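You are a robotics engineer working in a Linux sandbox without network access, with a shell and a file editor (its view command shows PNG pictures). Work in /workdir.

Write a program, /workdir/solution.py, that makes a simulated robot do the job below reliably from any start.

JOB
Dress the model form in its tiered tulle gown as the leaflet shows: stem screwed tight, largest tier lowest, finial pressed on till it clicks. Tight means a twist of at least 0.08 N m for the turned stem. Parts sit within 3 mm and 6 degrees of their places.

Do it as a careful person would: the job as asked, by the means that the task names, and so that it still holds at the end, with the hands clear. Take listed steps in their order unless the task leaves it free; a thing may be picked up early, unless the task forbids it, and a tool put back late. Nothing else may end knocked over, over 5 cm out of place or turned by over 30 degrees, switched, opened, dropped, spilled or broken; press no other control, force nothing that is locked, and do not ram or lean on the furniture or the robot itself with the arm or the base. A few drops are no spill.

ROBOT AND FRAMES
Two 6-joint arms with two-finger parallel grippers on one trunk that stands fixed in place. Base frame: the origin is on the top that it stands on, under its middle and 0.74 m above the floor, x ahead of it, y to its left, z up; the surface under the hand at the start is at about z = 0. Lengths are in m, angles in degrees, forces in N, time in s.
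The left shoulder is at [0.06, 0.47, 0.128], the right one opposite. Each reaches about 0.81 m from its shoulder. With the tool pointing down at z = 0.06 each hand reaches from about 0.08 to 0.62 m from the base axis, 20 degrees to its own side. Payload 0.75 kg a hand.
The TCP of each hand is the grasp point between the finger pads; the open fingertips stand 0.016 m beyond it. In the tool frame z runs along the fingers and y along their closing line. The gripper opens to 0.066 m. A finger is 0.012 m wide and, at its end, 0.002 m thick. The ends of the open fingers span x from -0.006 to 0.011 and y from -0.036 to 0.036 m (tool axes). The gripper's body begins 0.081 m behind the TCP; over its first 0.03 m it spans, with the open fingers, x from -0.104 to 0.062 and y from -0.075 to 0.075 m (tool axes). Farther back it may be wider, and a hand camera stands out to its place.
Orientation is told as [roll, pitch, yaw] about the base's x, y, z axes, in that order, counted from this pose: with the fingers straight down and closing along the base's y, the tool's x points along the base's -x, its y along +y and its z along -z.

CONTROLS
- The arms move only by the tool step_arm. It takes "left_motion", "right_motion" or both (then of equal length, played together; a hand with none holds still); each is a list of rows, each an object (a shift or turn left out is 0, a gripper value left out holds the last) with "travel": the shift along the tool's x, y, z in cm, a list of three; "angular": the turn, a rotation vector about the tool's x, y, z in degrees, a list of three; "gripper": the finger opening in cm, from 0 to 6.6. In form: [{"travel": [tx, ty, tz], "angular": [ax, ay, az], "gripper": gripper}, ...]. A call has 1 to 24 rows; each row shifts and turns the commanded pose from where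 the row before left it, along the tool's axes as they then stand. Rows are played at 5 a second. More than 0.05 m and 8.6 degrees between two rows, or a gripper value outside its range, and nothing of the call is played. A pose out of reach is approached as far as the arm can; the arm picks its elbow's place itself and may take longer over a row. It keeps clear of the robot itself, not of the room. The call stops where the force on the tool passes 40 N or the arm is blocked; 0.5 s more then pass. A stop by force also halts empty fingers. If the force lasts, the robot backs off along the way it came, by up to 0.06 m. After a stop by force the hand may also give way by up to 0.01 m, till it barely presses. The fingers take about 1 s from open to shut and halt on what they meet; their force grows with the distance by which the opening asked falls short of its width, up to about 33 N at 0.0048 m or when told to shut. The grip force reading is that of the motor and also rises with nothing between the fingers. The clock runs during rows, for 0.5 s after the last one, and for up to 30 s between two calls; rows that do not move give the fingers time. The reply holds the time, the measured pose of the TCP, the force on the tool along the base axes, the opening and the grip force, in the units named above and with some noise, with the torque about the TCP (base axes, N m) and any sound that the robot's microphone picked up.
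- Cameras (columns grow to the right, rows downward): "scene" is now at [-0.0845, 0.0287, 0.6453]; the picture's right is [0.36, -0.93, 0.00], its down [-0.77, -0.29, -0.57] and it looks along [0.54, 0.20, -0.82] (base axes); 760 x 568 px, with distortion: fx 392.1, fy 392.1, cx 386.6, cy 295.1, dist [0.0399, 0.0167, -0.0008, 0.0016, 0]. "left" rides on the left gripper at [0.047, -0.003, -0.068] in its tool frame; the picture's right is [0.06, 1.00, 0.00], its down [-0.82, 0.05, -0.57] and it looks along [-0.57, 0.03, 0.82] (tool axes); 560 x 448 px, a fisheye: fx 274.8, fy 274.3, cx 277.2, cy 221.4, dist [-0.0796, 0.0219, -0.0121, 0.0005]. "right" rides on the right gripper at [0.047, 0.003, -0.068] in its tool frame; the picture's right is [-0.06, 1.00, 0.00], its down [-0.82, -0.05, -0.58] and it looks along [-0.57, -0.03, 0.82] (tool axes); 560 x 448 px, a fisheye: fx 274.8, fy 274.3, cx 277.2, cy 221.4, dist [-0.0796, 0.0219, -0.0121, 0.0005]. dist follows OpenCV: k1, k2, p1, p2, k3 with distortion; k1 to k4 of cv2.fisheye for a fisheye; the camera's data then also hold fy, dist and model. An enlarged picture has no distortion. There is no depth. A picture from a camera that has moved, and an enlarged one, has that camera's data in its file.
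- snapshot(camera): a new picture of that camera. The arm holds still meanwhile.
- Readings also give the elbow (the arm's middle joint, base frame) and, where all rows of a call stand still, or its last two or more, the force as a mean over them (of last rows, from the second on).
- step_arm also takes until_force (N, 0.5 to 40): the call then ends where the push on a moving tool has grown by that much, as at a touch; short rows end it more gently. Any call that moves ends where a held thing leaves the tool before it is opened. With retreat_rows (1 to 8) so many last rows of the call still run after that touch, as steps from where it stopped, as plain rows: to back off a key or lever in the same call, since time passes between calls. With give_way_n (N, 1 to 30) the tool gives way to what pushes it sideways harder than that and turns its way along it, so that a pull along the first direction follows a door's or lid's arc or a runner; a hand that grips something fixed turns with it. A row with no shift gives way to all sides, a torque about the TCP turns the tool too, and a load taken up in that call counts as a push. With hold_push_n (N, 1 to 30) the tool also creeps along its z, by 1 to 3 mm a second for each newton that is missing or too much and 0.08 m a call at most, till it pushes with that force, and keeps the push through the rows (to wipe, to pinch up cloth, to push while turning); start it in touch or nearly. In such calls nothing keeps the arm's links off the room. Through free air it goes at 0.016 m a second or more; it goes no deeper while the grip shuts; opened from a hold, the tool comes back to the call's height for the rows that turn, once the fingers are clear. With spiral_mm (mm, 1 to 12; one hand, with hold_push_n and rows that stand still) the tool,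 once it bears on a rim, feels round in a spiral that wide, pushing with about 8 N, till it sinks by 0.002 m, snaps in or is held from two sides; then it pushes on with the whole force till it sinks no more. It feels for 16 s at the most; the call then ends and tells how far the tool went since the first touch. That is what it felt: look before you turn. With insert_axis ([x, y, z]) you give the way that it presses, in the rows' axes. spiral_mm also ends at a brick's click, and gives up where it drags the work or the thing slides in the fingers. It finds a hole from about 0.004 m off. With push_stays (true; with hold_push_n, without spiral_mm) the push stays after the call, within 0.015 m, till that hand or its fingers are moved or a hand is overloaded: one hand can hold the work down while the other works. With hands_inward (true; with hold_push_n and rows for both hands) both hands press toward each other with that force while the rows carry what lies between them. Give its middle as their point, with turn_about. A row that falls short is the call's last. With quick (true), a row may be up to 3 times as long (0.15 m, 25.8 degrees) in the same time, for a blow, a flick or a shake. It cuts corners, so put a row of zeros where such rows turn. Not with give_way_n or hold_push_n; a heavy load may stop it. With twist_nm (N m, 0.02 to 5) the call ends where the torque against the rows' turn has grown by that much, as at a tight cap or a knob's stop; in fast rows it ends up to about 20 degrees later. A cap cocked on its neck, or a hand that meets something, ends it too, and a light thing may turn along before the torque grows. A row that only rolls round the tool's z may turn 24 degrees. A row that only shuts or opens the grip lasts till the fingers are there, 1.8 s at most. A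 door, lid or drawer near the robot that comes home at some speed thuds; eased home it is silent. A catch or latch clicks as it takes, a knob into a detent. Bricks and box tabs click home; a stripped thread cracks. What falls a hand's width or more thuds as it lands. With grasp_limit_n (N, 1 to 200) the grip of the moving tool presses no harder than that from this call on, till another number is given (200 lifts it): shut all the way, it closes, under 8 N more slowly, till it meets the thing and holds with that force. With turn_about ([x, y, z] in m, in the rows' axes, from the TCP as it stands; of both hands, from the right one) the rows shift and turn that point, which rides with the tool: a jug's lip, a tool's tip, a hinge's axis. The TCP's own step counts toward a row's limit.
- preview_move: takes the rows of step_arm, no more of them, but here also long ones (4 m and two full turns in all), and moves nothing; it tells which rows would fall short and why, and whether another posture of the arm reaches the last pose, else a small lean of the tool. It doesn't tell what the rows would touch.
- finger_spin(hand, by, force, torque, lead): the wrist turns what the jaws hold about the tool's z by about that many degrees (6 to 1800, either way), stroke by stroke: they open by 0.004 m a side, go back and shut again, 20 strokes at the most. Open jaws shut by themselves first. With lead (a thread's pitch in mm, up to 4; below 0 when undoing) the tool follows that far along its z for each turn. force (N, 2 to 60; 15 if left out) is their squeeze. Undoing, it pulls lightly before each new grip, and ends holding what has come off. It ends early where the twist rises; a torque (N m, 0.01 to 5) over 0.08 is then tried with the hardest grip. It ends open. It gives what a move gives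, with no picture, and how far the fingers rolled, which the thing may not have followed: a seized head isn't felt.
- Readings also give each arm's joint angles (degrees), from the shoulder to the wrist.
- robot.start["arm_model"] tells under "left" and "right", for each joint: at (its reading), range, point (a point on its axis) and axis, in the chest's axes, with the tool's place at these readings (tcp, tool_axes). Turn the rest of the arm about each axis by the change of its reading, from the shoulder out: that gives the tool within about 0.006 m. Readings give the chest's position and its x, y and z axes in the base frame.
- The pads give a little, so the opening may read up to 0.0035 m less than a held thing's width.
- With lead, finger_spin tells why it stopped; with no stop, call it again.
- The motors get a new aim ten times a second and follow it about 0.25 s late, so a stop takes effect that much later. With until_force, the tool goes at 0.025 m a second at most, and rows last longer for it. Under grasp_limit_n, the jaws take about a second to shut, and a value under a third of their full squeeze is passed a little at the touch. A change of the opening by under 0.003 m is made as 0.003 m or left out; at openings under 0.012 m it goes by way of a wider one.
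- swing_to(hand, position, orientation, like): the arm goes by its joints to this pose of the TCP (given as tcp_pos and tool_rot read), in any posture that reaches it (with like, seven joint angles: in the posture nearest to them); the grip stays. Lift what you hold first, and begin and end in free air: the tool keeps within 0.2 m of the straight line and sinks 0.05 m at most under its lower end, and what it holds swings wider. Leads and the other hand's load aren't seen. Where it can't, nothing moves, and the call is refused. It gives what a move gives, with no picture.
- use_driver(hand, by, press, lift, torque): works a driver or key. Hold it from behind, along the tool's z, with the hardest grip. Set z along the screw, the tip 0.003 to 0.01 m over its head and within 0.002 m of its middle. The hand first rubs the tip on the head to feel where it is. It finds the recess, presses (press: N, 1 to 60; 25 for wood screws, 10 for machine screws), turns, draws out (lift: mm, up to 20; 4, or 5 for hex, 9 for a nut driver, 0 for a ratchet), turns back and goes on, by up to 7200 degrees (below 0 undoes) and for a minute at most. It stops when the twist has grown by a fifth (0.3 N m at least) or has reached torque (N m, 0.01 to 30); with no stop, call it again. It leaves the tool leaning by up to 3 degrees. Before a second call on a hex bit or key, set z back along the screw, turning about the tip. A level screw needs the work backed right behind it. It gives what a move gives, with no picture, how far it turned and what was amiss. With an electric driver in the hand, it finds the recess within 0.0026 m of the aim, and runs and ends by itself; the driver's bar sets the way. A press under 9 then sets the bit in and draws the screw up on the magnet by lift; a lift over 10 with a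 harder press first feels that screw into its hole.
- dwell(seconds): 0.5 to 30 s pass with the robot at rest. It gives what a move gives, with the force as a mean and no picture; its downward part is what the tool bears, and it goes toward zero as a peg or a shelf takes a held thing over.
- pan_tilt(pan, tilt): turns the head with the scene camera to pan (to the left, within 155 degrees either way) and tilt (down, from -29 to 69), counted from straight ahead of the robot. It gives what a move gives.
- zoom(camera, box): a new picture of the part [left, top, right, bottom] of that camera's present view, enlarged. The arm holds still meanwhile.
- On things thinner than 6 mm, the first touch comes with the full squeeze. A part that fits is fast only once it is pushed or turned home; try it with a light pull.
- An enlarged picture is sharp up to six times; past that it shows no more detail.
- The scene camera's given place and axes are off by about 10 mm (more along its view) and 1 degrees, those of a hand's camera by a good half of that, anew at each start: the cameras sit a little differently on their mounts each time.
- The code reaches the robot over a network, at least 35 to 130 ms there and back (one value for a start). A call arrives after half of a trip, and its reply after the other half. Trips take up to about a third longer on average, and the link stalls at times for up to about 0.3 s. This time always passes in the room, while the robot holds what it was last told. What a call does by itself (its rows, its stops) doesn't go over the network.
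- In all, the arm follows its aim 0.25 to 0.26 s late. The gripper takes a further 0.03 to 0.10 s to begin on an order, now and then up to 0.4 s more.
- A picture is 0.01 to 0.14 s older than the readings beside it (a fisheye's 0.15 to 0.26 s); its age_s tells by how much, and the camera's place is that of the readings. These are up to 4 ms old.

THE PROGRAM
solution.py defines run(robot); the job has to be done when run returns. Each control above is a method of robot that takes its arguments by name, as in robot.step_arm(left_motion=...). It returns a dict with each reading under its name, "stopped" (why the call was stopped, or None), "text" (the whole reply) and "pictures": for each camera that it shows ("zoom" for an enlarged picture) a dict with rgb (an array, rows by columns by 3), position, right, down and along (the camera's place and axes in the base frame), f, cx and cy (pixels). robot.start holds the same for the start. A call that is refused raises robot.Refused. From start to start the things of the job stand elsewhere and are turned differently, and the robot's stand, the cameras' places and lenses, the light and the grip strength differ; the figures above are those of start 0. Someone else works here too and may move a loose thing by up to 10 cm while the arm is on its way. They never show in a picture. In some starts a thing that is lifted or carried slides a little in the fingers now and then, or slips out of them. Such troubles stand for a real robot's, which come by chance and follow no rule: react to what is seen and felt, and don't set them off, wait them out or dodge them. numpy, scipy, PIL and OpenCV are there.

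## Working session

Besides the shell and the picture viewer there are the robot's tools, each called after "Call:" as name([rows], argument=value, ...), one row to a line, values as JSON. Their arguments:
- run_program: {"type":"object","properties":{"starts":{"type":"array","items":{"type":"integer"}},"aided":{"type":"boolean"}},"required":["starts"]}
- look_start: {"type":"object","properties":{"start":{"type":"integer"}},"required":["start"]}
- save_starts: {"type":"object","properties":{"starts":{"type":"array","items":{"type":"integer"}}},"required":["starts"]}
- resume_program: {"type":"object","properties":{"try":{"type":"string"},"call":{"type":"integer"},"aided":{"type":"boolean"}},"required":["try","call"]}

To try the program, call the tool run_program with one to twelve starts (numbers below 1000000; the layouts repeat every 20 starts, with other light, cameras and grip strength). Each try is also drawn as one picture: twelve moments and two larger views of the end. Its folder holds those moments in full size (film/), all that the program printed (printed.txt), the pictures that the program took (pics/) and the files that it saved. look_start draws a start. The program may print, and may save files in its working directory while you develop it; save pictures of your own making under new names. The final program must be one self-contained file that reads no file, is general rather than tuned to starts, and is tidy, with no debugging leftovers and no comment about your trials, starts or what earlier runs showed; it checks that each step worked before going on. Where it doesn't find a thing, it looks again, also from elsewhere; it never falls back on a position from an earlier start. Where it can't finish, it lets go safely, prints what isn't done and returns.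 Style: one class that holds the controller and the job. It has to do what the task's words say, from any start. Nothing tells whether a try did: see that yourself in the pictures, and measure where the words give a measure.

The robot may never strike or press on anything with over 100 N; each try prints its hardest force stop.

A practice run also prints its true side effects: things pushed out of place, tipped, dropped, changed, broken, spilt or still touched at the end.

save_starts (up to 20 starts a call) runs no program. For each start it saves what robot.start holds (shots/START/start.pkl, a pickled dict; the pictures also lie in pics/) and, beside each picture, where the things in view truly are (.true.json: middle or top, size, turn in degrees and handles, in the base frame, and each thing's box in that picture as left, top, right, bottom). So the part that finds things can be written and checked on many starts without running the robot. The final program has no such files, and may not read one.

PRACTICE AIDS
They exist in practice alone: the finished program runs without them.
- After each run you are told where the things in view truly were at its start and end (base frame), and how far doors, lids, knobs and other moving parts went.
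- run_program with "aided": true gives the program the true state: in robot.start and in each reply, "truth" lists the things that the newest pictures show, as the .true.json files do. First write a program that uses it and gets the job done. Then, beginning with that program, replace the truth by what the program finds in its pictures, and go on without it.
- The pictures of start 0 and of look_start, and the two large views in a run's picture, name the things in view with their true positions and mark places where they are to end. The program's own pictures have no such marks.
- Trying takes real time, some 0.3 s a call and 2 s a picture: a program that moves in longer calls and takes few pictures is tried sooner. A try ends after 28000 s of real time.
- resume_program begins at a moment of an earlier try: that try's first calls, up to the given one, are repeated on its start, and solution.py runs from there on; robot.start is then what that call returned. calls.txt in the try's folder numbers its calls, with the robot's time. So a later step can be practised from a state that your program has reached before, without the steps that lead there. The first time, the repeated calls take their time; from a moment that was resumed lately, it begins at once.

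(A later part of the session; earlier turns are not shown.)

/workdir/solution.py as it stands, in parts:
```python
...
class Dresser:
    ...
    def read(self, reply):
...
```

```bash
cd /workdir; cp dev/final_v4.py solution.py; df -h /workdir | tail -1; for s in 253 272; do echo "== $s"; grep -n -B14 -A14 -E "PRINT Setback: the (pearl|bodice|left arm does)" runs/076_start$s/dev.log | cut -c1-230 | grep -v CHECKPOINT; done
```

```text
/dev/vda        252G   52G   30G  64% /
== 253
215-[985 t=758] LOWER ruff left 0.6 0.5,-0.6,35.2:3.5 0.1,0.1,27.2:3.1 -0.5,-0.1,23.2:3.5 -0.5,-0.7,20.6:3.2 -1.2,-0.0,19.1:2.9 0.3,0.4,17.1:2.5 0.5,0.2,17.0:2.8 0.9,-0.1,12.7:3.1 -0.1,0.8,7.3:2.8 -0.3,1.9,1.1:2.7 -0.7,1.8,1.0:4.0
216-[988 t=760]   fit left ruff r10 pw 0.52 at [305.4  98.2 248. ] mv [-0.   0.4  0.3] tilt 1.2 dt 1.2
217-[990 t=765]   fit left ruff r20 pw 0.54 at [304.6  99.8 249. ] mv [-0.8  1.9  1.3] tilt 2.8 dt 2.8
218-[990 t=765] DONE ruff [305.2  99.1 248. ] None
220-[993 t=770]   fit scene ruff r8 pw 0.58 at [300.6  97.1 252.4] mv [-4.6 -2.1  4.4] tilt 1.8 dt 1.8
221-[995 t=770] MOVE choker left from [254. 204.   4.] FORM [305.  98. 255.] lean -20.0 -20.0  
222-[997 t=774]   fit left choker r15 pw 0.62 at [254.5 204.1   4. ] mv [-0. -0.  0.] tilt 0.3 dt 0.3
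223-[1003 t=781]   fit left choker r8 pw 0.54 at [257.1 206.4  27.5] mv [ 1.7  0.1 -0.2] tilt 0.2 dt 0.5
224-[1003 t=781] picked load [ 0.5 -0.2 14.3] F [-0.45 -0.27 -2.82] w 23.1 ff 19.0
225-[1005 t=787]   fit left choker r8 pw 0.30 at [304.6  98.5 298.6] mv [-1.  -1.6  4.3] tilt 13.3 dt 13.0
226-[1006 t=787]   fit left choker r20 pw 0.50 at [305.3  99.3 288. ] mv [-0.3 -0.8 -6.3] tilt 15.3 dt 4.6
227-[1007 t=787]   fit left ruff r6 pw 0.35 at [305.6  98.5 247.3] mv [ 0.3  0.2 -0.5] tilt 0.1 dt 0.1
228-[1019 t=803] LOWER choker left None 1.0,-1.0,20.0:-3.1 -0.4,-0.0,13.9:3.6 -0.8,-0.1,11.2:4.0 -0.1,-0.2,9.4:3.8 0.1,-0.4,5.7:3.3 0.1,-0.4,4.0:3.3 0.6,0.7,-1.1:3.0 0.2,1.1,-0.8:-0.4 -0.2,0.6,-3.4:3.0 -0.3,0.7,-3.3:2.8 -1.0,1.9,-
229:[1020 t=804] PRINT Setback: the pearl choker does not go onto the neck ruff
230-[1022 t=805] MOVE choker left from [254. 204.   4.] to [350. 405.   4.] lean -20.0 -20.0  
231-[1024 t=811]   fit left choker r8 pw 0.51 at [356.4 404.4  42.9] mv [-0.5 -0.2  6.2] tilt 6.9 dt 6.7
232-[1029 t=816]   fit left choker r15 pw 0.59 at [350.3 406.    4.4] mv [0.2 0.3 0.5] tilt 0.5 dt 0.5
234-[1032 t=820]   fit scene ruff r8 pw 0.56 at [301.   97.7 251.9] mv [-4.3 -0.6  4.1] tilt 1.8 dt 1.8
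235-[1033 t=820] MOVE choker left from [350. 406.   4.] FORM [305.  98. 255.] lean 10.0 10.0  
236-[1035 t=823]   fit left choker r15 pw 0.57 at [350.  406.2   4.1] mv [-0.4  0.2  0.1] tilt 0.7 dt 0.7
237-[1042 t=831]   fit left choker r8 pw 0.56 at [348.8 404.8  26.6] mv [-0.3 -1.3  0.4] tilt 0.9 dt 0.6
238-[1042 t=831] picked load [-0.3 -0.5 14.4] F [ 0.26  0.16 -3.14] w 22.5 ff 18.4
239-[1044 t=837]   fit left choker r8 pw 0.64 at [300.9  98.3 293.9] mv [ 0.6 -0.1 -0.6] tilt 0.7 dt 0.6
240-[1045 t=837]   fit left ruff r6 pw 0.41 at [305.1  99.7 248.5] mv [-0.2  1.4  0.6] tilt 3.3 dt 3.3
241-[1058 t=853] LOWER choker left -0.8 -0.6,-2.2,23.1:3.2 -0.3,0.6,16.3:2.9 0.0,0.1,15.7:2.2 0.2,0.7,12.8:1.8 0.3,0.5,11.0:1.7 0.4,0.2,6.6:2.4 0.5,-1.1,1.7:2.6 0.0,-0.1,-0.7:2.4 -0.5,0.5,-0.7:4.1 -0.5,0.5,-0.6:2.9 0.5,1.0,-0.6:6.
242-[1061 t=856]   fit left choker r10 pw 0.53 at [305.5  99.5 256.4] mv [0.2 1.  1.1] tilt 1.4 dt 1.4
243-[1061 t=856] DONE choker [305.6  99.2 255.6] None
== 272
164-[478 t=560] LOWER sash left -0.4 -0.7,-0.8,29.0:2.5 1.7,1.7,21.7:1.7 -0.4,-0.4,15.6:1.9 0.9,0.7,14.8:1.4 -0.1,0.6,14.0:1.7 0.0,0.3,9.6:2.1 -0.8,-0.2,9.2:1.1 -0.4,0.3,7.8:2.2 1.1,0.3,0.8:1.7 -0.3,1.4,0.3:1.3 -0.5,1.0,-0.1:-0.9 
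165-[481 t=563]   fit left sash r10 pw 0.51 at [318.4  22.5 186.1] mv [-0.3  0.   0.1] tilt 0.3 dt 0.3
166-[481 t=563] DONE sash [318.5  22.5 186. ] None
168-[484 t=569]   fit scene sash r8 pw 0.69 at [320.2  22.1 183.9] mv [ 1.7 -0.4 -2.1] tilt 1.1 dt 1.1
169-[486 t=569]   fit scene bodice r4 pw 0.71 at [258.7 581.3   6. ] mv [ 2.2  3.5 -6. ] tilt 111.8 dt 1.2
170-[532 t=569] MOVE bodice left from [256. 578.  12.] to [335. 435.  12.] lean 9.0 10.0  
171-[534 t=575]   fit left bodice r15 pw 0.71 at [258.8 581.8   4.6] mv [ 2.4  4.1 -7.4] tilt 112.0 dt 1.4
172-[540 t=582]   fit left bodice r8 pw 0.24 at [252.3 575.5  19. ] mv [-5.1 -5.1 -8.6] tilt 115.0 dt 2.9
173-[541 t=582]   fit left bodice r20 pw 0.33 at [248.7 570.   12.4] mv [ -8.7 -10.6 -15.2] tilt 125.8 dt 1.7
174-[541 t=582] picked load [-0.2 -0.5 14.5] F [ 0.62  0.24 -3.25] w 13.8 ff 21.2
175-[543 t=585]   fit left bodice r8 pw 0.27 at [333.5 436.6  39.5] mv [-3.1 -0.9 -5.7] tilt 105.1 dt 4.1
176-[544 t=585]   fit left bodice r20 pw 0.28 at [332.1 436.1  42.4] mv [-4.5 -1.3 -2.8] tilt 96.4 dt 0.9
177-[549 t=590]   fit left bodice r15 pw 0.33 at [330.4 433.9   8. ] mv [-4.9 -0.7 -2.5] tilt 111.1 dt 1.1
178:[549 t=590] PRINT Setback: the bodice did not stay where it was put
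180-[555 t=599]   fit left bodice r20 pw 0.19 at [313.6  29.5 240.1] mv [ -4.8   7.1 -13.9] tilt 0.5 dt 0.5
181-[558 t=608]   fit right bodice r20 pw 0.23 at [317.8  21.7 236. ] mv [ -0.6  -0.8 -18. ] tilt 1.0 dt 1.0
182-[559 t=608]   fit scene sash r8 pw 0.67 at [320.1  22.3 184.1] mv [ 1.7 -0.2 -1.9] tilt 1.0 dt 1.0
183-[567 t=612]   guesses bodice 110 [(48, [326.0, 431.0, 14.0]), (13, [330.0, 452.0, 13.0])]
184-[568 t=612]   fit scene bodice r4 pw 0.61 at [331.4 435.4   5.9] mv [ 5.   4.5 -7.9] tilt 107.5 dt 0.1
185-[571 t=612] MOVE bodice left from [326. 431.  14.] FORM [318.  22. 254.] lean -37.0 70.0  
186-[573 t=619]   fit left bodice r15 pw 0.61 at [329.6 433.7   7.8] mv [ 3.3  3.2 -5.9] tilt 105.9 dt 1.6
187-[578 t=625]   fit left bodice r8 pw 0.48 at [328.2 433.6  32.4] mv [-0.   0.5  0.6] tilt 106.5 dt 0.3
188-[578 t=625] picked load [ 1.2  0.1 13.3] F [ 0.03  0.3  -2.62] w 13.8 ff 19.7
189-[581 t=632]   fit left bodice r8 pw 0.56 at [316.9  21.9 290.8] mv [ 0.9 -0.7 -1.4] tilt 1.2 dt 1.1
190-[591 t=643] LOWER bodice left -1.7 -0.9,-1.1,24.4:1.3 0.3,-1.1,18.7:1.5 0.2,0.4,14.8:1.3 0.1,0.1,12.3:1.0 0.1,0.0,9.0:1.2 0.7,0.6,7.7:1.0 1.1,0.9,1.7:1.1 0.4,1.5,-1.6:1.0 0.8,0.6,-1.8:4.0 0.8,0.4,-1.7:6.2
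191-[594 t=646]   fit left bodice r10 pw 0.54 at [320.6  23.  252.4] mv [ 2.1  0.6 -1.6] tilt 1.4 dt 1.4
192-[594 t=646] DONE bodice [319.6  23.2 253.5] None
--
200-[610 t=670]   fit left bodice r6 pw 0.40 at [318.4  23.4 251.6] mv [-0.5  0.2 -1.9] tilt 0.2 dt 0.2
201-[625 t=688] LOWER ruff left -1.7 -1.2,-1.8,36.2:3.3 0.4,0.1,26.0:3.0 0.6,-0.2,22.9:3.0 0.4,0.6,19.7:2.8 0.2,0.7,17.7:2.5 -0.1,-0.3,15.8:2.4 -0.5,0.6,12.5:2.6 -0.1,-0.3,10.2:2.2 -1.1,-1.5,4.6:1.3 -0.3,-0.1,-1.3:2.0 0.6,0.1,-1.1
202-[628 t=690]   fit left ruff r10 pw 0.61 at [318.6  23.1 247.7] mv [-0.4 -0.2  0. ] tilt 0.0 dt 0.0
203-[628 t=690] DONE ruff [318.6  23.1 247.7] None
205-[632 t=699]   fit scene ruff r8 pw 0.62 at [315.5  23.  250.5] mv [-3.  -0.   2.8] tilt 1.4 dt 1.4
206-[633 t=699] MOVE choker left from [162. 117.   4.] FORM [318.  23. 255.] lean -20.0 -20.0  
207-[635 t=704]   fit left choker r15 pw 0.58 at [162.4 117.5   3.5] mv [ 0.   0.3 -0.5] tilt 0.4 dt 0.4
208-[641 t=711]    settle 0.8 z 2.7 1.6,-1.1,1.6:1 1.7,0.0,-1.3:3 0.3,0.6,-1.2:-1 -2.0,-1.0,0.4:-2 0.2,0.7,-0.1:-2
209-[644 t=713]   fit left choker r8 pw 0.50 at [161.4 120.3  29.8] mv [-0.3  1.1  0.5] tilt 0.4 dt 0.5
210-[644 t=713] picked load [ 1.5 -0.4 15.4] F [-0.25 -0.18 -2.51] w 23.2 ff 20.7
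211-[646 t=718]   fit left choker r8 pw 0.35 at [318.   20.8 293.4] mv [0.5 0.5 0.8] tilt 11.0 dt 11.3
212-[647 t=718]   fit left ruff r6 pw 0.36 at [319.2  22.6 249.6] mv [ 0.7 -0.4  1.9] tilt 1.6 dt 1.6
213-[647 t=718] LOWER choker left exc 
214:[647 t=718] PRINT Setback: the left arm does not reach
215-[648 t=719] MOVE choker left from [162. 117.   4.] to [365. 255.   4.] lean -20.0 -20.0  
216-[651 t=727]   fit left choker r8 pw 0.31 at [366.1 256.6  45.8] mv [-1.4  1.7  5.9] tilt 8.8 dt 7.7
217-[652 t=727]   fit left choker r20 pw 0.40 at [368.5 255.2  38.5] mv [ 1.   0.3 -1.4] tilt 19.3 dt 8.1
218-[657 t=732]   fit left choker r15 pw 0.55 at [364.9 254.5   4. ] mv [-0.2  0.5 -0.8] tilt 0.7 dt 0.7
220-[660 t=737]   fit scene ruff r8 pw 0.63 at [315.6  23.1 250.4] mv [-2.9  0.   2.7] tilt 1.3 dt 1.3
221-[661 t=737] MOVE choker left from [365. 254.   4.] FORM [318.  23. 255.] lean -30.0 -30.0  
222-[663 t=740]   fit left choker r15 pw 0.59 at [365.7 254.4   3.4] mv [ 0.7 -0.2 -0.6] tilt 0.8 dt 0.8
223-[668 t=746]    settle 0.8 z 2.4 -0.9,-0.1,-0.5:1 -0.7,-0.5,-1.3:1 -1.8,0.6,-0.3:0 -0.4,0.1,-0.7:-1
224-[671 t=749]   fit left choker r8 pw 0.53 at [364.9 255.3  31.3] mv [ 0.2 -0.1  0.6] tilt 0.6 dt 0.5
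225-[671 t=749] picked load [ 0.   0.2 14.7] F [-0.25 -0.13 -2.04] w 23.2 ff 21.9
226-[674 t=757]   fit left choker r8 pw 0.58 at [317.1  19.6 295.3] mv [ 0.9  0.2 -0. ] tilt 0.8 dt 0.8
227-[675 t=757]   fit left ruff r6 pw 0.41 at [318.7  22.9 247.4] mv [ 0.3 -0.1 -0.3] tilt 0.5 dt 0.5
228-[687 t=771] LOWER choker left -0.3 -2.0,0.0,19.1:2.7 0.9,-0.3,13.4:2.6 1.3,0.7,11.0:3.1 -0.3,-0.1,9.8:2.2 -0.5,-0.0,7.6:2.5 0.0,0.5,4.5:2.1 1.4,0.4,0.4:2.9 0.9,0.6,0.3:1.5 -0.1,0.1,0.0:2.5 0.1,-0.3,-0.2:5.5 -0.1,0.5,-0.2:4.7 -
```

```bash
cd /workdir; cmp solution.py dev/final_v4.py && echo same; for d in runs/076_*; do grep SCREW $d/dev.log | tail -1 | rev | cut -c1-105 | rev; done; echo; cat runs/07[46]_*/dev.log | grep -o "heard: [a-z ,]*" | sort | uniq -c
python3 - <<'EOF'
import ast, re, collections
src = open('/workdir/solution.py').read(); tree = ast.parse(src)
words = collections.Counter(re.findall(r'[A-Za-z_]\w*', src))
names = [n.name for n in ast.walk(tree) if isinstance(n, (ast.FunctionDef, ast.ClassDef))]
names += [t.id for n in tree.body if isinstance(n, ast.Assign) for x in n.targets for t in ast.walk(x) if isinstance(t, ast.Name)]
names += [a.asname or a.name for n in tree.body if isinstance(n, (ast.Import, ast.ImportFrom)) for a in n.names]
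print('unused:', [n for n in names if words[n] < 2])
print('long:', max(map(len, src.split('\n'))), 'triple blanks:', src.count('\n\n\n\n'), 'trailing:', len(re.findall(r' +\n', src)))
print([l.strip() for l in src.split('\n') if re.search(r'\b(open\(|pickle|truth|debug|trial|TODO|print\()', l)])
EOF
```

```text
same

     14 heard: snap
unused: ['run', '__init__']
long: 100 triple blanks: 0 trailing: 0
["print(f'Setback: {trouble}')", "print('Not done: ' + ', '.join(missing) if missing else 'The form is dressed.')"]bash: rev: command not found
bash: rev: command not found
bash: rev: command not found
bash: rev: command not found
bash: rev: command not found
bash: rev: command not found
bash: rev: command not found
bash: rev: command not found
bash: rev: command not found
bash: rev: command not found
bash: rev: command not found
bash: rev: command not found
bash: rev: command not found
bash: rev: command not found
bash: rev: command not found
bash: rev: command not found
bash: rev: command not found
bash: rev: command not found
bash: rev: command not found
bash: rev: command not found
bash: rev: command not found
bash: rev: command not found
bash: rev: command not found
bash: rev: command not found
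```

Call:
run_program(starts=[269,270,273,274,275,276,291,292,260,262,263,267])

```text
start 269: the program ran to its end; ended at 801 s after 734 calls; force stops 0; side effects: none; picture: runs/077_start269/film.png
truly, at the start (base frame, m): model form foot middle [0.327, 0.033, 0.017], turned -60.0 degrees; hoop cage middle [0.138, -0.095, 0.038], turned -51.0 degrees; largest tulle tier middle [0.42, 0.467, 0.056], turned -179.0 degrees; large tulle tier middle [0.406, 0.266, 0.046], turned 88.0 degrees; medium tulle tier middle [0.466, -0.168, 0.04], turned -174.0 degrees; small tulle tier middle [0.465, 0.08, 0.033], turned 90.0 degrees; satin sash middle [0.204, 0.209, 0.014], turned 142.0 degrees; model bodice middle [0.165, 0.05, 0.04], turned -38.0 degrees; neck ruff middle [0.26, 0.425, 0.006], turned 114.0 degrees; pearl choker middle [0.282, -0.161, 0.004], turned -129.0 degrees; turned stem middle [0.336, 0.138, 0.014], turned -94.0 degrees; neck finial middle [0.132, 0.214, 0.01], turned -148.0 degrees; gown leaflet middle [0.638, 0.175, 0.133], turned -90.0 degrees; double bearing middle [0.295, -0.25, 0.015], turned -90.0 degrees; half bearing middle [0.22, -0.25, 0.008], turned -90.0 degrees; double bearing middle [0.295, -0.306, 0.015], turned -90.0 degrees
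truly, at the end (base frame, m): model form foot middle [0.327, 0.033, 0.017], turned -60.0 degrees; largest tulle tier middle [0.327, 0.033, 0.062], turned 131.0 degrees; large tulle tier middle [0.327, 0.033, 0.094], turned 68.0 degrees; medium tulle tier middle [0.327, 0.033, 0.123], turned -155.0 degrees; small tulle tier middle [0.327, 0.033, 0.152], turned 120.0 degrees; satin sash middle [0.327, 0.032, 0.186], turned 133.0 degrees; model bodice middle [0.327, 0.031, 0.228], turned -18.0 degrees; neck ruff middle [0.328, 0.032, 0.246], turned -166.0 degrees; pearl choker middle [0.328, 0.033, 0.255], turned 80.0 degrees; turned stem middle [0.327, 0.033, 0.046], turned -159.0 degrees; neck finial middle [0.327, 0.032, 0.273], turned 135.0 degrees; rubber buffer middle [0.295, -0.418, 0.007], turned -90.0 degrees; feed block middle [0.445, -0.5, 0.027], turned -90.0 degrees; half bearing middle [0.22, -0.418, 0.008], turned -90.0 degrees; rubber buffer middle [0.295, -0.362, 0.007], turned -90.0 degrees; half bearing middle [0.22, -0.362, 0.008], turned -90.0 degrees
The form is dressed.

start 270: the program ran to its end; ended at 750 s after 726 calls; force stops 0; side effects: none; picture: runs/077_start270/film.png
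truly, at the start (base frame, m): model form foot middle [0.3, 0.095, 0.017], turned -90.0 degrees; hoop cage middle [0.184, -0.12, 0.038], turned 45.0 degrees; largest tulle tier middle [0.407, 0.466, 0.056], turned 72.0 degrees; large tulle tier middle [0.44, 0.255, 0.046], turned 90.0 degrees; medium tulle tier middle [0.385, -0.106, 0.04], turned -101.0 degrees; small tulle tier middle [0.445, 0.079, 0.033], turned 34.0 degrees; satin sash middle [0.159, 0.009, 0.014], turned 179.0 degrees; model bodice middle [0.201, 0.265, 0.04], turned 164.0 degrees; neck ruff middle [0.293, 0.27, 0.006], turned -167.0 degrees; pearl choker middle [0.163, 0.155, 0.004], turned 90.0 degrees; turned stem middle [0.104, 0.083, 0.014], turned 177.0 degrees; neck finial middle [0.183, 0.323, 0.01], turned -37.0 degrees; double bearing middle [0.295, -0.25, 0.015], turned -90.0 degrees; half bearing middle [0.22, -0.25, 0.008], turned -90.0 degrees; chalk cartridge middle [0.395, 0.635, 0.022], turned 90.0 degrees; gown leaflet middle [0.629, 0.195, 0.133], turned -90.0 degrees
truly, at the end (base frame, m): model form foot middle [0.301, 0.094, 0.017], turned -90.0 degrees; largest tulle tier middle [0.301, 0.094, 0.062], turned 12.0 degrees; large tulle tier middle [0.301, 0.094, 0.094], turned 50.0 degrees; medium tulle tier middle [0.301, 0.095, 0.123], turned -101.0 degrees; small tulle tier middle [0.301, 0.095, 0.152], turned 64.0 degrees; satin sash middle [0.301, 0.095, 0.186], turned 179.0 degrees; model bodice middle [0.301, 0.096, 0.228], turned 164.0 degrees; neck ruff middle [0.301, 0.095, 0.246], turned 144.0 degrees; pearl choker middle [0.301, 0.095, 0.255], turned 138.0 degrees; neck finial middle [0.301, 0.094, 0.273], turned 131.0 degrees; rubber buffer middle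 [0.295, -0.418, 0.007], turned -90.0 degrees; feed block middle [0.445, -0.5, 0.027], turned -90.0 degrees; half bearing middle [0.22, -0.418, 0.008], turned -90.0 degrees; rubber buffer middle [0.295, -0.362, 0.007], turned -90.0 degrees; half bearing middle [0.22, -0.362, 0.008], turned -90.0 degrees; thumb nut middle [0.445, -0.595, 0.008], turned 90.0 degrees
The form is dressed.

start 273: the program ran to its end; ended at 695 s after 773 calls; force stops 0; side effects: none; picture: runs/077_start273/film.png
truly, at the start (base frame, m): model form foot middle [0.304, 0.102, 0.017], turned -88.0 degrees; hoop cage middle [0.274, -0.087, 0.038], turned 13.0 degrees; largest tulle tier middle [0.405, 0.482, 0.056], turned 25.0 degrees; large tulle tier middle [0.408, 0.273, 0.046], turned 97.0 degrees; medium tulle tier middle [0.475, -0.148, 0.04], turned -145.0 degrees; small tulle tier middle [0.457, 0.044, 0.033], turned 95.0 degrees; satin sash middle [0.123, 0.279, 0.014], turned 22.0 degrees; model bodice middle [0.192, 0.371, 0.04], turned 173.0 degrees; neck ruff middle [0.197, 0.518, 0.006], turned 173.0 degrees; pearl choker middle [0.252, 0.207, 0.004], turned 36.0 degrees; turned stem middle [0.114, 0.192, 0.014], turned 127.0 degrees; neck finial middle [0.264, 0.353, 0.01], turned 8.0 degrees; feed block middle [0.445, -0.5, 0.027], turned -90.0 degrees; rubber buffer middle [0.295, -0.418, 0.007], turned -90.0 degrees; thumb nut middle [0.445, -0.595, 0.008], turned 90.0 degrees; fluter yoke middle [0.39, -0.325, 0.014], turned -90.0 degrees
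truly, at the end (base frame, m): model form foot middle [0.304, 0.102, 0.017], turned -88.0 degrees; hoop cage middle [0.304, 0.102, 0.058], turned 21.0 degrees; largest tulle tier middle [0.304, 0.101, 0.062], turned -35.0 degrees; large tulle tier middle [0.305, 0.101, 0.094], turned 67.0 degrees; medium tulle tier middle [0.305, 0.101, 0.123], turned -115.0 degrees; small tulle tier middle [0.305, 0.101, 0.152], turned 66.0 degrees; satin sash middle [0.304, 0.1, 0.186], turned -8.0 degrees; model bodice middle [0.305, 0.101, 0.228], turned 153.0 degrees; neck ruff middle [0.305, 0.101, 0.246], turned 103.0 degrees; pearl choker middle [0.304, 0.1, 0.255], turned -34.0 degrees; turned stem middle [0.304, 0.102, 0.046], turned -56.0 degrees; neck finial middle [0.305, 0.1, 0.273], turned 107.0 degrees; rubber buffer middle [0.295, -0.418, 0.007], turned -90.0 degrees; half bearing middle [0.22, -0.418, 0.008], turned -90.0 degrees; feed block middle [0.445, -0.5, 0.027], turned -90.0 degrees; rubber buffer middle [0.295, -0.362, 0.007], turned -90.0 degrees
The form is dressed.

start 274: the program ran to its end; ended at 99 s after 129 calls; force stops 0; side effects: none; picture: runs/077_start274/film.png
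truly, at the start (base frame, m): model form foot middle [0.338, 0.088, 0.017], turned -85.0 degrees; hoop cage middle [0.186, -0.087, 0.038], turned 155.0 degrees; largest tulle tier middle [0.416, 0.479, 0.056], turned 87.0 degrees; large tulle tier middle [0.417, 0.267, 0.046], turned 164.0 degrees; medium tulle tier middle [0.412, -0.088, 0.04], turned 30.0 degrees; small tulle tier middle [0.465, 0.08, 0.033], turned 90.0 degrees; satin sash middle [0.15, 0.241, 0.014], turned 4.0 degrees; model bodice middle [0.072, 0.225, 0.04], turned 20.0 degrees; neck ruff middle [0.021, 0.321, 0.006], turned -108.0 degrees; pearl choker middle [0.137, 0.045, 0.004], turned 9.0 degrees; turned stem middle [0.226, 0.201, 0.014], turned 107.0 degrees; neck finial middle [0.281, 0.302, 0.01], turned -177.0 degrees; feed block middle [0.445, -0.5, 0.027], turned -90.0 degrees; rubber buffer middle [0.295, -0.418, 0.007], turned -90.0 degrees; thumb nut middle [0.445, -0.595, 0.008], turned 90.0 degrees; fluter yoke middle [0.39, -0.325, 0.014], turned -90.0 degrees
truly, at the end (base frame, m): model form foot middle [0.338, 0.088, 0.017], turned -85.0 degrees; hoop cage middle [0.186, -0.087, 0.038], turned 155.0 degrees; largest tulle tier middle [0.416, 0.479, 0.056], turned 87.0 degrees; large tulle tier middle [0.417, 0.267, 0.046], turned 164.0 degrees; medium tulle tier middle [0.412, -0.088, 0.04], turned 30.0 degrees; small tulle tier middle [0.465, 0.08, 0.033], turned 90.0 degrees; satin sash middle [0.15, 0.241, 0.014], turned 4.0 degrees; model bodice middle [0.072, 0.225, 0.04], turned 20.0 degrees; neck ruff middle [0.021, 0.321, 0.006], turned -108.0 degrees; pearl choker middle [0.137, 0.045, 0.004], turned 9.0 degrees; turned stem middle [0.226, 0.201, 0.014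], turned 107.0 degrees; neck finial middle [0.281, 0.302, 0.01], turned -177.0 degrees; rubber buffer middle [0.295, -0.418, 0.007], turned -90.0 degrees; feed block middle [0.445, -0.5, 0.027], turned -90.0 degrees; half bearing middle [0.22, -0.418, 0.008], turned -90.0 degrees; rubber buffer middle [0.295, -0.362, 0.007], turned -90.0 degrees
Setback: too few of the parts are in sight
Setback: too few of the parts are in sight
Setback: too few of the parts are in sight
Setback: too few of the parts are in sight
Setback: too few of the parts are in sight
Setback: too few of the parts are in sight
Setback: too few of the parts are in sight
Setback: too few of the parts are in sight
Setback: too few of the parts are in sight
Setback: too few of the parts are in sight
Setback: too few of the parts are in sight
Setback: too few of the parts are in sight
Not done: foot, turned stem, hoop cage, largest tier, large tier, medium tier, small tier, satin sash, bodice, neck ruff, pearl choker, finial

start 275: the program ran to its end; ended at 780 s after 647 calls; force stops 0; side effects: none; picture: runs/077_start275/film.png
truly, at the start (base frame, m): model form foot middle [0.3, 0.08, 0.017], turned -99.0 degrees; hoop cage middle [0.207, -0.093, 0.038], turned -43.0 degrees; largest tulle tier middle [0.407, 0.452, 0.056], turned 94.0 degrees; large tulle tier middle [0.442, 0.234, 0.046], turned 90.0 degrees; medium tulle tier middle [0.433, -0.08, 0.04], turned 94.0 degrees; small tulle tier middle [0.442, 0.079, 0.033], turned -80.0 degrees; satin sash middle [0.299, 0.267, 0.014], turned -165.0 degrees; model bodice middle [0.203, 0.337, 0.04], turned 162.0 degrees; neck ruff middle [0.244, 0.428, 0.006], turned -54.0 degrees; pearl choker middle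 [0.317, 0.182, 0.004], turned -37.0 degrees; turned stem middle [0.191, 0.179, 0.014], turned -94.0 degrees; neck finial middle [0.243, 0.213, 0.01], turned 74.0 degrees; double bearing middle [0.295, -0.25, 0.015], turned -90.0 degrees; chalk cartridge middle [0.395, 0.635, 0.022], turned 90.0 degrees; half bearing middle [0.22, -0.25, 0.008], turned -90.0 degrees; double bearing middle [0.295, -0.306, 0.015], turned -90.0 degrees
truly, at the end (base frame, m): model form foot middle [0.301, 0.078, 0.017], turned -99.0 degrees; hoop cage middle [0.301, 0.078, 0.058], turned -26.0 degrees; largest tulle tier middle [0.301, 0.078, 0.062], turned 33.0 degrees; large tulle tier middle [0.301, 0.078, 0.094], turned 50.0 degrees; medium tulle tier middle [0.301, 0.078, 0.123], turned 110.0 degrees; small tulle tier middle [0.301, 0.078, 0.152], turned -139.0 degrees; satin sash middle [0.302, 0.078, 0.186], turned 137.0 degrees; model bodice middle [0.302, 0.079, 0.228], turned 144.0 degrees; neck ruff middle [0.302, 0.078, 0.246], turned -81.0 degrees; pearl choker middle [0.302, 0.079, 0.255], turned 98.0 degrees; turned stem middle [0.301, 0.078, 0.046], turned -132.0 degrees; neck finial middle [0.302, 0.078, 0.273], turned 118.0 degrees; rubber buffer middle [0.295, -0.418, 0.007], turned -90.0 degrees; feed block middle [0.445, -0.5, 0.027], turned -90.0 degrees; half bearing middle [0.22, -0.418, 0.008], turned -90.0 degrees; rubber buffer middle [0.295, -0.362, 0.007], turned -90.0 degrees
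The form is dressed.

start 276: the program ran to its end; ended at 1398 s after 1700 calls; force stops 0; side effects: gown stem on the floor; picture: runs/077_start276/film.png
truly, at the start (base frame, m): model form foot middle [0.322, 0.076, 0.017], turned -10.0 degrees; hoop cage middle [0.155, -0.143, 0.038], turned 87.0 degrees; largest tulle tier middle [0.43, 0.44, 0.056], turned 90.0 degrees; large tulle tier middle [0.436, 0.239, 0.046], turned 91.0 degrees; medium tulle tier middle [0.451, -0.133, 0.04], turned 93.0 degrees; small tulle tier middle [0.46, 0.078, 0.033], turned 86.0 degrees; satin sash middle [0.269, 0.368, 0.014], turned -161.0 degrees; model bodice middle [0.249, 0.217, 0.04], turned -3.0 degrees; neck ruff middle [0.248, 0.467, 0.006], turned -86.0 degrees; pearl choker middle [0.224, 0.023, 0.004], turned 61.0 degrees; turned stem middle [0.158, 0.365, 0.014], turned -60.0 degrees; neck finial middle [0.312, 0.42, 0.01], turned -174.0 degrees; double bearing middle [0.295, -0.25, 0.015], turned -90.0 degrees; half bearing middle [0.22, -0.25, 0.008], turned -90.0 degrees; gown leaflet middle [0.632, 0.192, 0.133], turned -89.0 degrees; double bearing middle [0.295, -0.306, 0.015], turned -90.0 degrees
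truly, at the end (base frame, m): model form foot middle [0.322, 0.076, 0.017], turned -10.0 degrees; hoop cage middle [0.155, -0.143, 0.038], turned 87.0 degrees; largest tulle tier middle [0.43, 0.44, 0.056], turned 90.0 degrees; large tulle tier middle [0.436, 0.239, 0.046], turned 91.0 degrees; medium tulle tier middle [0.451, -0.133, 0.04], turned 93.0 degrees; small tulle tier middle [0.46, 0.078, 0.033], turned 86.0 degrees; satin sash middle [0.269, 0.368, 0.014], turned -161.0 degrees; model bodice middle [0.249, 0.217, 0.04], turned -3.0 degrees; neck ruff middle [0.248, 0.467, 0.006], turned -86.0 degrees; pearl choker middle [0.224, 0.023, 0.004], turned 61.0 degrees; turned stem middle [-0.636, -0.552, -0.726], turned 154.0 degrees; neck finial middle [0.312, 0.42, 0.01], turned -174.0 degrees; rubber buffer middle [0.295, -0.418, 0.007], turned -90.0 degrees; feed block middle [0.445, -0.5, 0.027], turned -90.0 degrees; half bearing middle [0.22, -0.418, 0.008], turned -90.0 degrees; rubber buffer middle [0.295, -0.362, 0.007], turned -90.0 degrees
Setback: the left arm stopped: stopped in row 10 (left hand): the held thing left the tool; the commanded pose is now the measured one
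Setback: the turned stem is not where it was
Setback: the turned stem is not where it was
Setback: the turned stem is not where it was
Setback: the turned stem is nowhere to be seen
Setback: the turned stem is not where it was
Setback: the turned stem is not where it was
Setback: the turned stem is not where it was
Setback: the turned stem is not where it was
Setback: the turned stem is not where it was
Setback: the turned stem is not where it was
Setback: the turned stem is nowhere to be seen
Not done: turned stem, hoop cage, largest tier, large tier, medium tier, small tier, satin sash, bodice, neck ruff, pearl choker, finial

start 291: the program ran to its end; ended at 745 s after 715 calls; force stops 0; side effects: none; picture: runs/077_start291/film.png
truly, at the start (base frame, m): model form foot middle [0.325, 0.122, 0.017], turned -13.0 degrees; hoop cage middle [0.151, -0.024, 0.038], turned 10.0 degrees; largest tulle tier middle [0.419, 0.504, 0.056], turned 79.0 degrees; large tulle tier middle [0.434, 0.31, 0.046], turned 91.0 degrees; medium tulle tier middle [0.345, -0.077, 0.04], turned -86.0 degrees; small tulle tier middle [0.459, 0.12, 0.033], turned 88.0 degrees; satin sash middle [0.192, 0.148, 0.014], turned 37.0 degrees; model bodice middle [0.309, 0.333, 0.04], turned -107.0 degrees; neck ruff middle [0.167, 0.375, 0.006], turned -179.0 degrees; pearl choker middle [0.236, 0.342, 0.004], turned -79.0 degrees; turned stem middle [0.168, 0.227, 0.014], turned -6.0 degrees; neck finial middle [0.17, 0.074, 0.01], turned -167.0 degrees; feed block middle [0.445, -0.45, 0.027], turned -90.0 degrees; thumb nut middle [0.445, -0.545, 0.008], turned 90.0 degrees; thumb nut middle [0.445, -0.61, 0.008], turned 90.0 degrees; rubber buffer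 middle [0.295, -0.368, 0.007], turned -90.0 degrees
truly, at the end (base frame, m): model form foot middle [0.326, 0.121, 0.017], turned -13.0 degrees; hoop cage middle [0.326, 0.121, 0.058], turned -17.0 degrees; largest tulle tier middle [0.326, 0.121, 0.062], turned 29.0 degrees; large tulle tier middle [0.325, 0.121, 0.094], turned 62.0 degrees; medium tulle tier middle [0.325, 0.121, 0.123], turned -75.0 degrees; small tulle tier middle [0.325, 0.121, 0.152], turned 76.0 degrees; satin sash middle [0.326, 0.121, 0.186], turned 8.0 degrees; model bodice middle [0.325, 0.122, 0.228], turned -126.0 degrees; neck ruff middle [0.326, 0.121, 0.246], turned 81.0 degrees; pearl choker middle [0.325, 0.121, 0.255], turned -85.0 degrees; turned stem middle [0.326, 0.121, 0.046], turned -53.0 degrees; neck finial middle [0.326, 0.121, 0.273], turned 166.0 degrees; feed block middle [0.445, -0.45, 0.027], turned -90.0 degrees; rubber buffer middle [0.295, -0.368, 0.007], turned -90.0 degrees; thumb nut middle [0.445, -0.545, 0.008], turned 90.0 degrees; half bearing middle [0.22, -0.368, 0.008], turned -90.0 degrees
The form is dressed.

start 292: the program ran to its end; ended at 786 s after 738 calls; force stops 0; side effects: none; picture: runs/077_start292/film.png
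truly, at the start (base frame, m): model form foot middle [0.314, 0.013, 0.017], turned 34.0 degrees; hoop cage middle [0.149, -0.014, 0.038], turned 173.0 degrees; largest tulle tier middle [0.41, 0.488, 0.056], turned 64.0 degrees; large tulle tier middle [0.435, 0.239, 0.046], turned 89.0 degrees; medium tulle tier middle [0.392, -0.151, 0.04], turned 80.0 degrees; small tulle tier middle [0.459, 0.083, 0.033], turned 91.0 degrees; satin sash middle [0.156, 0.364, 0.014], turned -145.0 degrees; model bodice middle [0.247, 0.559, 0.014], turned 130.0 degrees; neck ruff middle [0.142, 0.215, 0.006], turned -145.0 degrees; pearl choker middle [0.161, 0.113, 0.004], turned -55.0 degrees; turned stem middle [0.227, 0.216, 0.014], turned 144.0 degrees; neck finial middle [0.321, 0.157, 0.01], turned -98.0 degrees; feed block middle [0.445, -0.5, 0.027], turned -90.0 degrees; rubber buffer middle [0.295, -0.418, 0.007], turned -90.0 degrees; thumb nut middle [0.445, -0.595, 0.008], turned 90.0 degrees; fluter yoke middle [0.39, -0.325, 0.014], turned -90.0 degrees
truly, at the end (base frame, m): model form foot middle [0.313, 0.014, 0.017], turned 31.0 degrees; largest tulle tier middle [0.313, 0.014, 0.062], turned -6.0 degrees; large tulle tier middle [0.313, 0.014, 0.094], turned 49.0 degrees; medium tulle tier middle [0.313, 0.014, 0.123], turned 100.0 degrees; small tulle tier middle [0.314, 0.014, 0.152], turned 121.0 degrees; satin sash middle [0.314, 0.013, 0.186], turned -36.0 degrees; model bodice middle [0.315, 0.014, 0.228], turned 118.0 degrees; neck ruff middle [0.314, 0.013, 0.246], turned -17.0 degrees; pearl choker middle [0.314, 0.013, 0.255], turned -8.0 degrees; turned stem middle [0.313, 0.014, 0.046], turned 167.0 degrees; neck finial middle [0.314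, 0.013, 0.273], turned 105.0 degrees; rubber buffer middle [0.295, -0.418, 0.007], turned -90.0 degrees; feed block middle [0.445, -0.5, 0.027], turned -90.0 degrees; half bearing middle [0.22, -0.418, 0.008], turned -90.0 degrees; rubber buffer middle [0.295, -0.362, 0.007], turned -90.0 degrees; half bearing middle [0.22, -0.362, 0.008], turned -90.0 degrees
The form is dressed.

start 260: the program ran to its end; ended at 872 s after 849 calls; force stops 0; side effects: none; picture: runs/077_start260/film.png
truly, at the start (base frame, m): model form foot middle [0.288, 0.11, 0.017], turned -93.0 degrees; hoop cage middle [0.185, -0.145, 0.038], turned 103.0 degrees; largest tulle tier middle [0.391, 0.477, 0.056], turned -140.0 degrees; large tulle tier middle [0.442, 0.234, 0.046], turned 90.0 degrees; medium tulle tier middle [0.421, -0.078, 0.04], turned -79.0 degrees; small tulle tier middle [0.444, 0.072, 0.033], turned 84.0 degrees; satin sash middle [0.279, 0.29, 0.014], turned 141.0 degrees; model bodice middle [0.134, 0.168, 0.04], turned 169.0 degrees; neck ruff middle [0.18, 0.36, 0.006], turned 26.0 degrees; pearl choker middle [0.125, 0.066, 0.004], turned -38.0 degrees; turned stem middle [0.263, 0.007, 0.014], turned 19.0 degrees; neck finial middle [0.199, 0.258, 0.01], turned -110.0 degrees; double bearing middle [0.295, -0.25, 0.015], turned -90.0 degrees; half bearing middle [0.22, -0.25, 0.008], turned -90.0 degrees; double bearing middle [0.295, -0.306, 0.015], turned -90.0 degrees; chalk cartridge middle [0.395, 0.635, 0.022], turned 90.0 degrees
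truly, at the end (base frame, m): model form foot middle [0.288, 0.109, 0.017], turned -93.0 degrees; hoop cage middle [0.289, 0.109, 0.058], turned 124.0 degrees; largest tulle tier middle [0.288, 0.109, 0.062], turned 160.0 degrees; large tulle tier middle [0.288, 0.109, 0.094], turned 51.0 degrees; medium tulle tier middle [0.288, 0.109, 0.123], turned -78.0 degrees; small tulle tier middle [0.288, 0.109, 0.152], turned 35.0 degrees; satin sash middle [0.288, 0.109, 0.186], turned 141.0 degrees; model bodice middle [0.288, 0.111, 0.228], turned -159.0 degrees; neck ruff middle [0.288, 0.109, 0.246], turned 7.0 degrees; pearl choker middle [0.288, 0.11, 0.255], turned -37.0 degrees; turned stem middle [0.288, 0.109, 0.046], turned -88.0 degrees; neck finial middle [0.288, 0.109, 0.273], turned 119.0 degrees; rubber buffer middle [0.295, -0.418, 0.007], turned -90.0 degrees; feed block middle [0.445, -0.5, 0.027], turned -90.0 degrees; half bearing middle [0.22, -0.418, 0.008], turned -90.0 degrees; rubber buffer middle [0.295, -0.362, 0.007], turned -90.0 degrees
Setback: the satin sash is not where it was
The form is dressed.

start 262: the program ran to its end; ended at 796 s after 797 calls; force stops 0; side effects: none; picture: runs/077_start262/film.png
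truly, at the start (base frame, m): model form foot middle [0.196, 0.177, 0.017], turned -154.0 degrees; hoop cage middle [0.318, -0.026, 0.038], turned -122.0 degrees; largest tulle tier middle [0.411, 0.437, 0.056], turned 90.0 degrees; large tulle tier middle [0.44, 0.255, 0.046], turned 90.0 degrees; medium tulle tier middle [0.514, -0.116, 0.04], turned -170.0 degrees; small tulle tier middle [0.465, 0.08, 0.033], turned 90.0 degrees; satin sash middle [0.312, 0.149, 0.014], turned 130.0 degrees; model bodice middle [0.255, 0.498, 0.04], turned 170.0 degrees; neck ruff middle [0.065, 0.335, 0.006], turned 69.0 degrees; pearl choker middle [0.093, 0.077, 0.004], turned -96.0 degrees; turned stem middle [0.258, 0.325, 0.014], turned 68.0 degrees; neck finial middle [0.264, 0.425, 0.01], turned -85.0 degrees; feed block middle [0.445, -0.5, 0.027], turned -90.0 degrees; rubber buffer middle [0.295, -0.418, 0.007], turned -90.0 degrees; thumb nut middle [0.445, -0.595, 0.008], turned 90.0 degrees; fluter yoke middle [0.39, -0.325, 0.014], turned -90.0 degrees
truly, at the end (base frame, m): model form foot middle [0.197, 0.176, 0.017], turned -155.0 degrees; hoop cage middle [0.197, 0.176, 0.058], turned -131.0 degrees; largest tulle tier middle [0.197, 0.176, 0.062], turned 30.0 degrees; large tulle tier middle [0.197, 0.176, 0.094], turned 50.0 degrees; medium tulle tier middle [0.198, 0.176, 0.123], turned -150.0 degrees; small tulle tier middle [0.197, 0.176, 0.152], turned 61.0 degrees; satin sash middle [0.197, 0.176, 0.186], turned 79.0 degrees; model bodice middle [0.198, 0.176, 0.228], turned 92.0 degrees; neck ruff middle [0.197, 0.176, 0.246], turned 90.0 degrees; pearl choker middle [0.197, 0.176, 0.255], turned 164.0 degrees; turned stem middle [0.197,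 0.176, 0.046], turned 60.0 degrees; neck finial middle [0.196, 0.176, 0.273], turned 113.0 degrees; rubber buffer middle [0.295, -0.418, 0.007], turned -90.0 degrees; half bearing middle [0.22, -0.418, 0.008], turned -90.0 degrees; feed block middle [0.445, -0.5, 0.027], turned -90.0 degrees; rubber buffer middle [0.295, -0.362, 0.007], turned -90.0 degrees
The form is dressed.

start 263: the program ran to its end; ended at 847 s after 832 calls; force stops 0; side effects: none; picture: runs/077_start263/film.png
truly, at the start (base frame, m): model form foot middle [0.273, 0.075, 0.017], turned -2.0 degrees; hoop cage middle [0.269, -0.127, 0.038], turned -45.0 degrees; largest tulle tier middle [0.386, 0.451, 0.056], turned 89.0 degrees; large tulle tier middle [0.44, 0.255, 0.046], turned 90.0 degrees; medium tulle tier middle [0.47, -0.157, 0.04], turned 106.0 degrees; small tulle tier middle [0.413, 0.036, 0.033], turned 65.0 degrees; satin sash middle [0.189, 0.306, 0.014], turned -99.0 degrees; model bodice middle [0.247, 0.428, 0.04], turned -16.0 degrees; neck ruff middle [0.294, 0.269, 0.006], turned -112.0 degrees; pearl choker middle [0.153, 0.047, 0.004], turned -27.0 degrees; turned stem middle [0.316, 0.188, 0.014], turned -135.0 degrees; neck finial middle [0.209, 0.246, 0.01], turned -149.0 degrees; feed block middle [0.445, -0.5, 0.027], turned -90.0 degrees; rubber buffer middle [0.295, -0.418, 0.007], turned -90.0 degrees; thumb nut middle [0.445, -0.595, 0.008], turned 90.0 degrees; fluter yoke middle [0.39, -0.325, 0.014], turned -90.0 degrees
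truly, at the end (base frame, m): model form foot middle [0.273, 0.075, 0.017], turned -2.0 degrees; hoop cage middle [0.273, 0.074, 0.058], turned -35.0 degrees; largest tulle tier middle [0.274, 0.074, 0.062], turned 29.0 degrees; large tulle tier middle [0.274, 0.074, 0.094], turned 62.0 degrees; medium tulle tier middle [0.274, 0.074, 0.123], turned 136.0 degrees; small tulle tier middle [0.274, 0.074, 0.152], turned 106.0 degrees; satin sash middle [0.274, 0.074, 0.186], turned -128.0 degrees; model bodice middle [0.273, 0.073, 0.228], turned -65.0 degrees; neck ruff middle [0.274, 0.074, 0.246], turned -131.0 degrees; pearl choker middle [0.274, 0.074, 0.255], turned -96.0 degrees; turned stem middle [0.273, 0.075, 0.046], turned 149.0 degrees; neck finial middle [0.274, 0.074, 0.273], turned 130.0 degrees; rubber buffer middle [0.295, -0.418, 0.007], turned -90.0 degrees; half bearing middle [0.22, -0.418, 0.008], turned -90.0 degrees; feed block middle [0.445, -0.5, 0.027], turned -90.0 degrees; rubber buffer middle [0.295, -0.362, 0.007], turned -90.0 degrees
Setback: the turned stem did not stay where it was put
The form is dressed.

start 267: the program ran to its end; ended at 904 s after 996 calls; force stops 0; side effects: none; picture: runs/077_start267/film.png
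truly, at the start (base frame, m): model form foot middle [0.231, -0.031, 0.017], turned 171.0 degrees; hoop cage middle [0.23, -0.161, 0.038], turned 90.0 degrees; largest tulle tier middle [0.409, 0.449, 0.056], turned 94.0 degrees; large tulle tier middle [0.389, 0.25, 0.046], turned 94.0 degrees; medium tulle tier middle [0.415, -0.111, 0.04], turned -160.0 degrees; small tulle tier middle [0.425, 0.054, 0.033], turned 91.0 degrees; satin sash middle [0.262, 0.353, 0.014], turned -18.0 degrees; model bodice middle [0.145, 0.13, 0.04], turned -177.0 degrees; neck ruff middle [0.131, 0.35, 0.006], turned 12.0 degrees; pearl choker middle [0.25, 0.13, 0.004], turned 36.0 degrees; turned stem middle [0.213, 0.274, 0.014], turned 95.0 degrees; neck finial middle [0.266, 0.493, 0.01], turned -165.0 degrees; feed block middle [0.445, -0.5, 0.027], turned -90.0 degrees; rubber buffer middle [0.295, -0.418, 0.007], turned -90.0 degrees; thumb nut middle [0.445, -0.595, 0.008], turned 90.0 degrees; fluter yoke middle [0.39, -0.325, 0.014], turned -90.0 degrees
truly, at the end (base frame, m): model form foot middle [0.232, -0.029, 0.017], turned 171.0 degrees; hoop cage middle [0.232, -0.029, 0.058], turned 89.0 degrees; largest tulle tier middle [0.232, -0.03, 0.062], turned 33.0 degrees; large tulle tier middle [0.232, -0.03, 0.094], turned 63.0 degrees; medium tulle tier middle [0.232, -0.03, 0.123], turned -141.0 degrees; small tulle tier middle [0.233, -0.03, 0.152], turned 68.0 degrees; satin sash middle [0.232, -0.03, 0.186], turned -62.0 degrees; model bodice middle [0.233, -0.029, 0.228], turned 129.0 degrees; neck ruff middle [0.232, -0.03, 0.246], turned 129.0 degrees; pearl choker middle [0.233, -0.03, 0.255], turned 98.0 degrees; turned stem middle [0.232, -0.029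, 0.046], turned -99.0 degrees; neck finial middle [0.232, -0.03, 0.273], turned 95.0 degrees; rubber buffer middle [0.295, -0.418, 0.007], turned -90.0 degrees; feed block middle [0.445, -0.5, 0.027], turned -90.0 degrees; half bearing middle [0.22, -0.418, 0.008], turned -90.0 degrees; rubber buffer middle [0.295, -0.362, 0.007], turned -90.0 degrees
The form is dressed.
```

```bash
cd /workdir; ls runs/077_start274/pics | head -40; head -30 runs/077_start274/calls.txt; for d in runs/076_*; do grep SCREW $d/dev.log | tail -1 | awk '{print substr($0, length($0)-100)}'; done
```

```text
000_left.json
000_left.png
000_right.json
000_right.png
000_scene.json
000_scene.png
004_scene.json
004_scene.png
005_zoom.json
005_zoom.png
006_zoom.json
006_zoom.png
007_zoom.json
007_zoom.png
008_zoom.json
008_zoom.png
009_zoom.json
009_zoom.png
010_zoom.json
010_zoom.png
011_zoom.json
011_zoom.png
013_zoom.json
013_zoom.png
014_zoom.json
014_zoom.png
015_zoom.json
015_zoom.png
016_zoom.json
016_zoom.png
017_zoom.json
017_zoom.png
020_scene.json
020_scene.png
021_zoom.json
021_zoom.png
022_zoom.json
022_zoom.png
023_zoom.json
023_zoom.png
1 1.8 s step_arm
2 3.3 s step_arm
3 4.4 s pan_tilt
4 4.5 s snapshot
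5 4.5 s zoom
6 4.6 s zoom
7 4.7 s zoom
8 4.7 s zoom
9 4.8 s zoom
10 4.8 s zoom
11 17.3 s zoom
12 17.4 s zoom
13 17.5 s zoom
14 17.6 s zoom
15 17.7 s zoom
16 17.8 s zoom
17 18.9 s dwell
18 19.9 s pan_tilt
19 20.0 s snapshot
20 20.0 s zoom
21 20.1 s zoom
22 20.1 s zoom
23 20.2 s zoom
24 20.3 s zoom
25 20.3 s zoom
26 30.1 s zoom
27 30.2 s zoom
28 31.3 s dwell
29 32.4 s pan_tilt
30 32.4 s snapshot
1 3 1 4 -5 2 0 1 -1 2 3 12 (17) (14) (11) (13) 16 (14) (11) (11) (8) 25 (21) (22) (15) (17) <F1 ff25>
) (8) (7) (12) 19 (15) (10) (8) (7) 21 (15) (12) (9) (7) <F2 ff24> | 24 (25) (24) (19) (15) <F6 ff24>
3 8 4 3 2 7 3 6 4 3 <F11 ff33> | 1 4 1 5 6 3 3 3 4 0 6 3 13 (9) (5) 34 (31) (26) (25) (26) <F11 ff34>
3 -2 1 5 <F1 ff33> | 3 -3 1 4 2 4 1 0 4 0 4 1 15 (18) (15) (14) (14) 22 (16) (20) (18) (15) <F3 ff33>
 2 1 5 <F-0 ff32> | 3 4 4 2 5 7 2 0 0 1 4 1 1 13 (13) (15) (13) (12) 40 (41) (34) (32) (25) <F8 ff33>
 3 <F5 ff29> | 1 3 4 4 5 4 2 6 4 2 2 2 16 (11) (10) (5) (5) 20 (-3) 24 (20) (18) (16) (16) <F11 ff29>
3 3 2 2 0 4 5 1 2 3 2 5 <F11 ff33> | 1 0 1 3 0 1 3 3 0 3 3 3 10 (8) 23 (23) (24) (20) (20) <F11 ff34>
 -3 6 3 -1 4 2 0 4 8 7 -1 13 (13) (8) (9) (7) 19 (16) (13) (14) (11) 43 (39) (33) (33) (31) <F7 ff33>
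| 2 2 3 1 2 6 4 3 5 3 5 4 14 (12) (8) (7) (4) 12 (18) (13) (10) (12) 37 (31) (34) (27) (21) <F6 ff28>
0 5 <F9 ff33> | 1 -1 1 1 4 2 5 0 1 2 -2 13 (4) 11 (13) (13) (5) (6) 33 (30) (26) (24) (20) <F13 ff33>
 2 2 4 1 0 8 3 2 5 2 -1 11 (14) (11) (12) (11) 14 (12) (13) (14) (17) 21 (19) (14) (14) (5) <F2 ff33>
 2 3 4 5 6 6 4 2 2 2 2 4 10 (11) (10) (9) (8) 12 (10) (11) (10) (12) 32 (29) (23) (23) (21) <F7 ff28>
```

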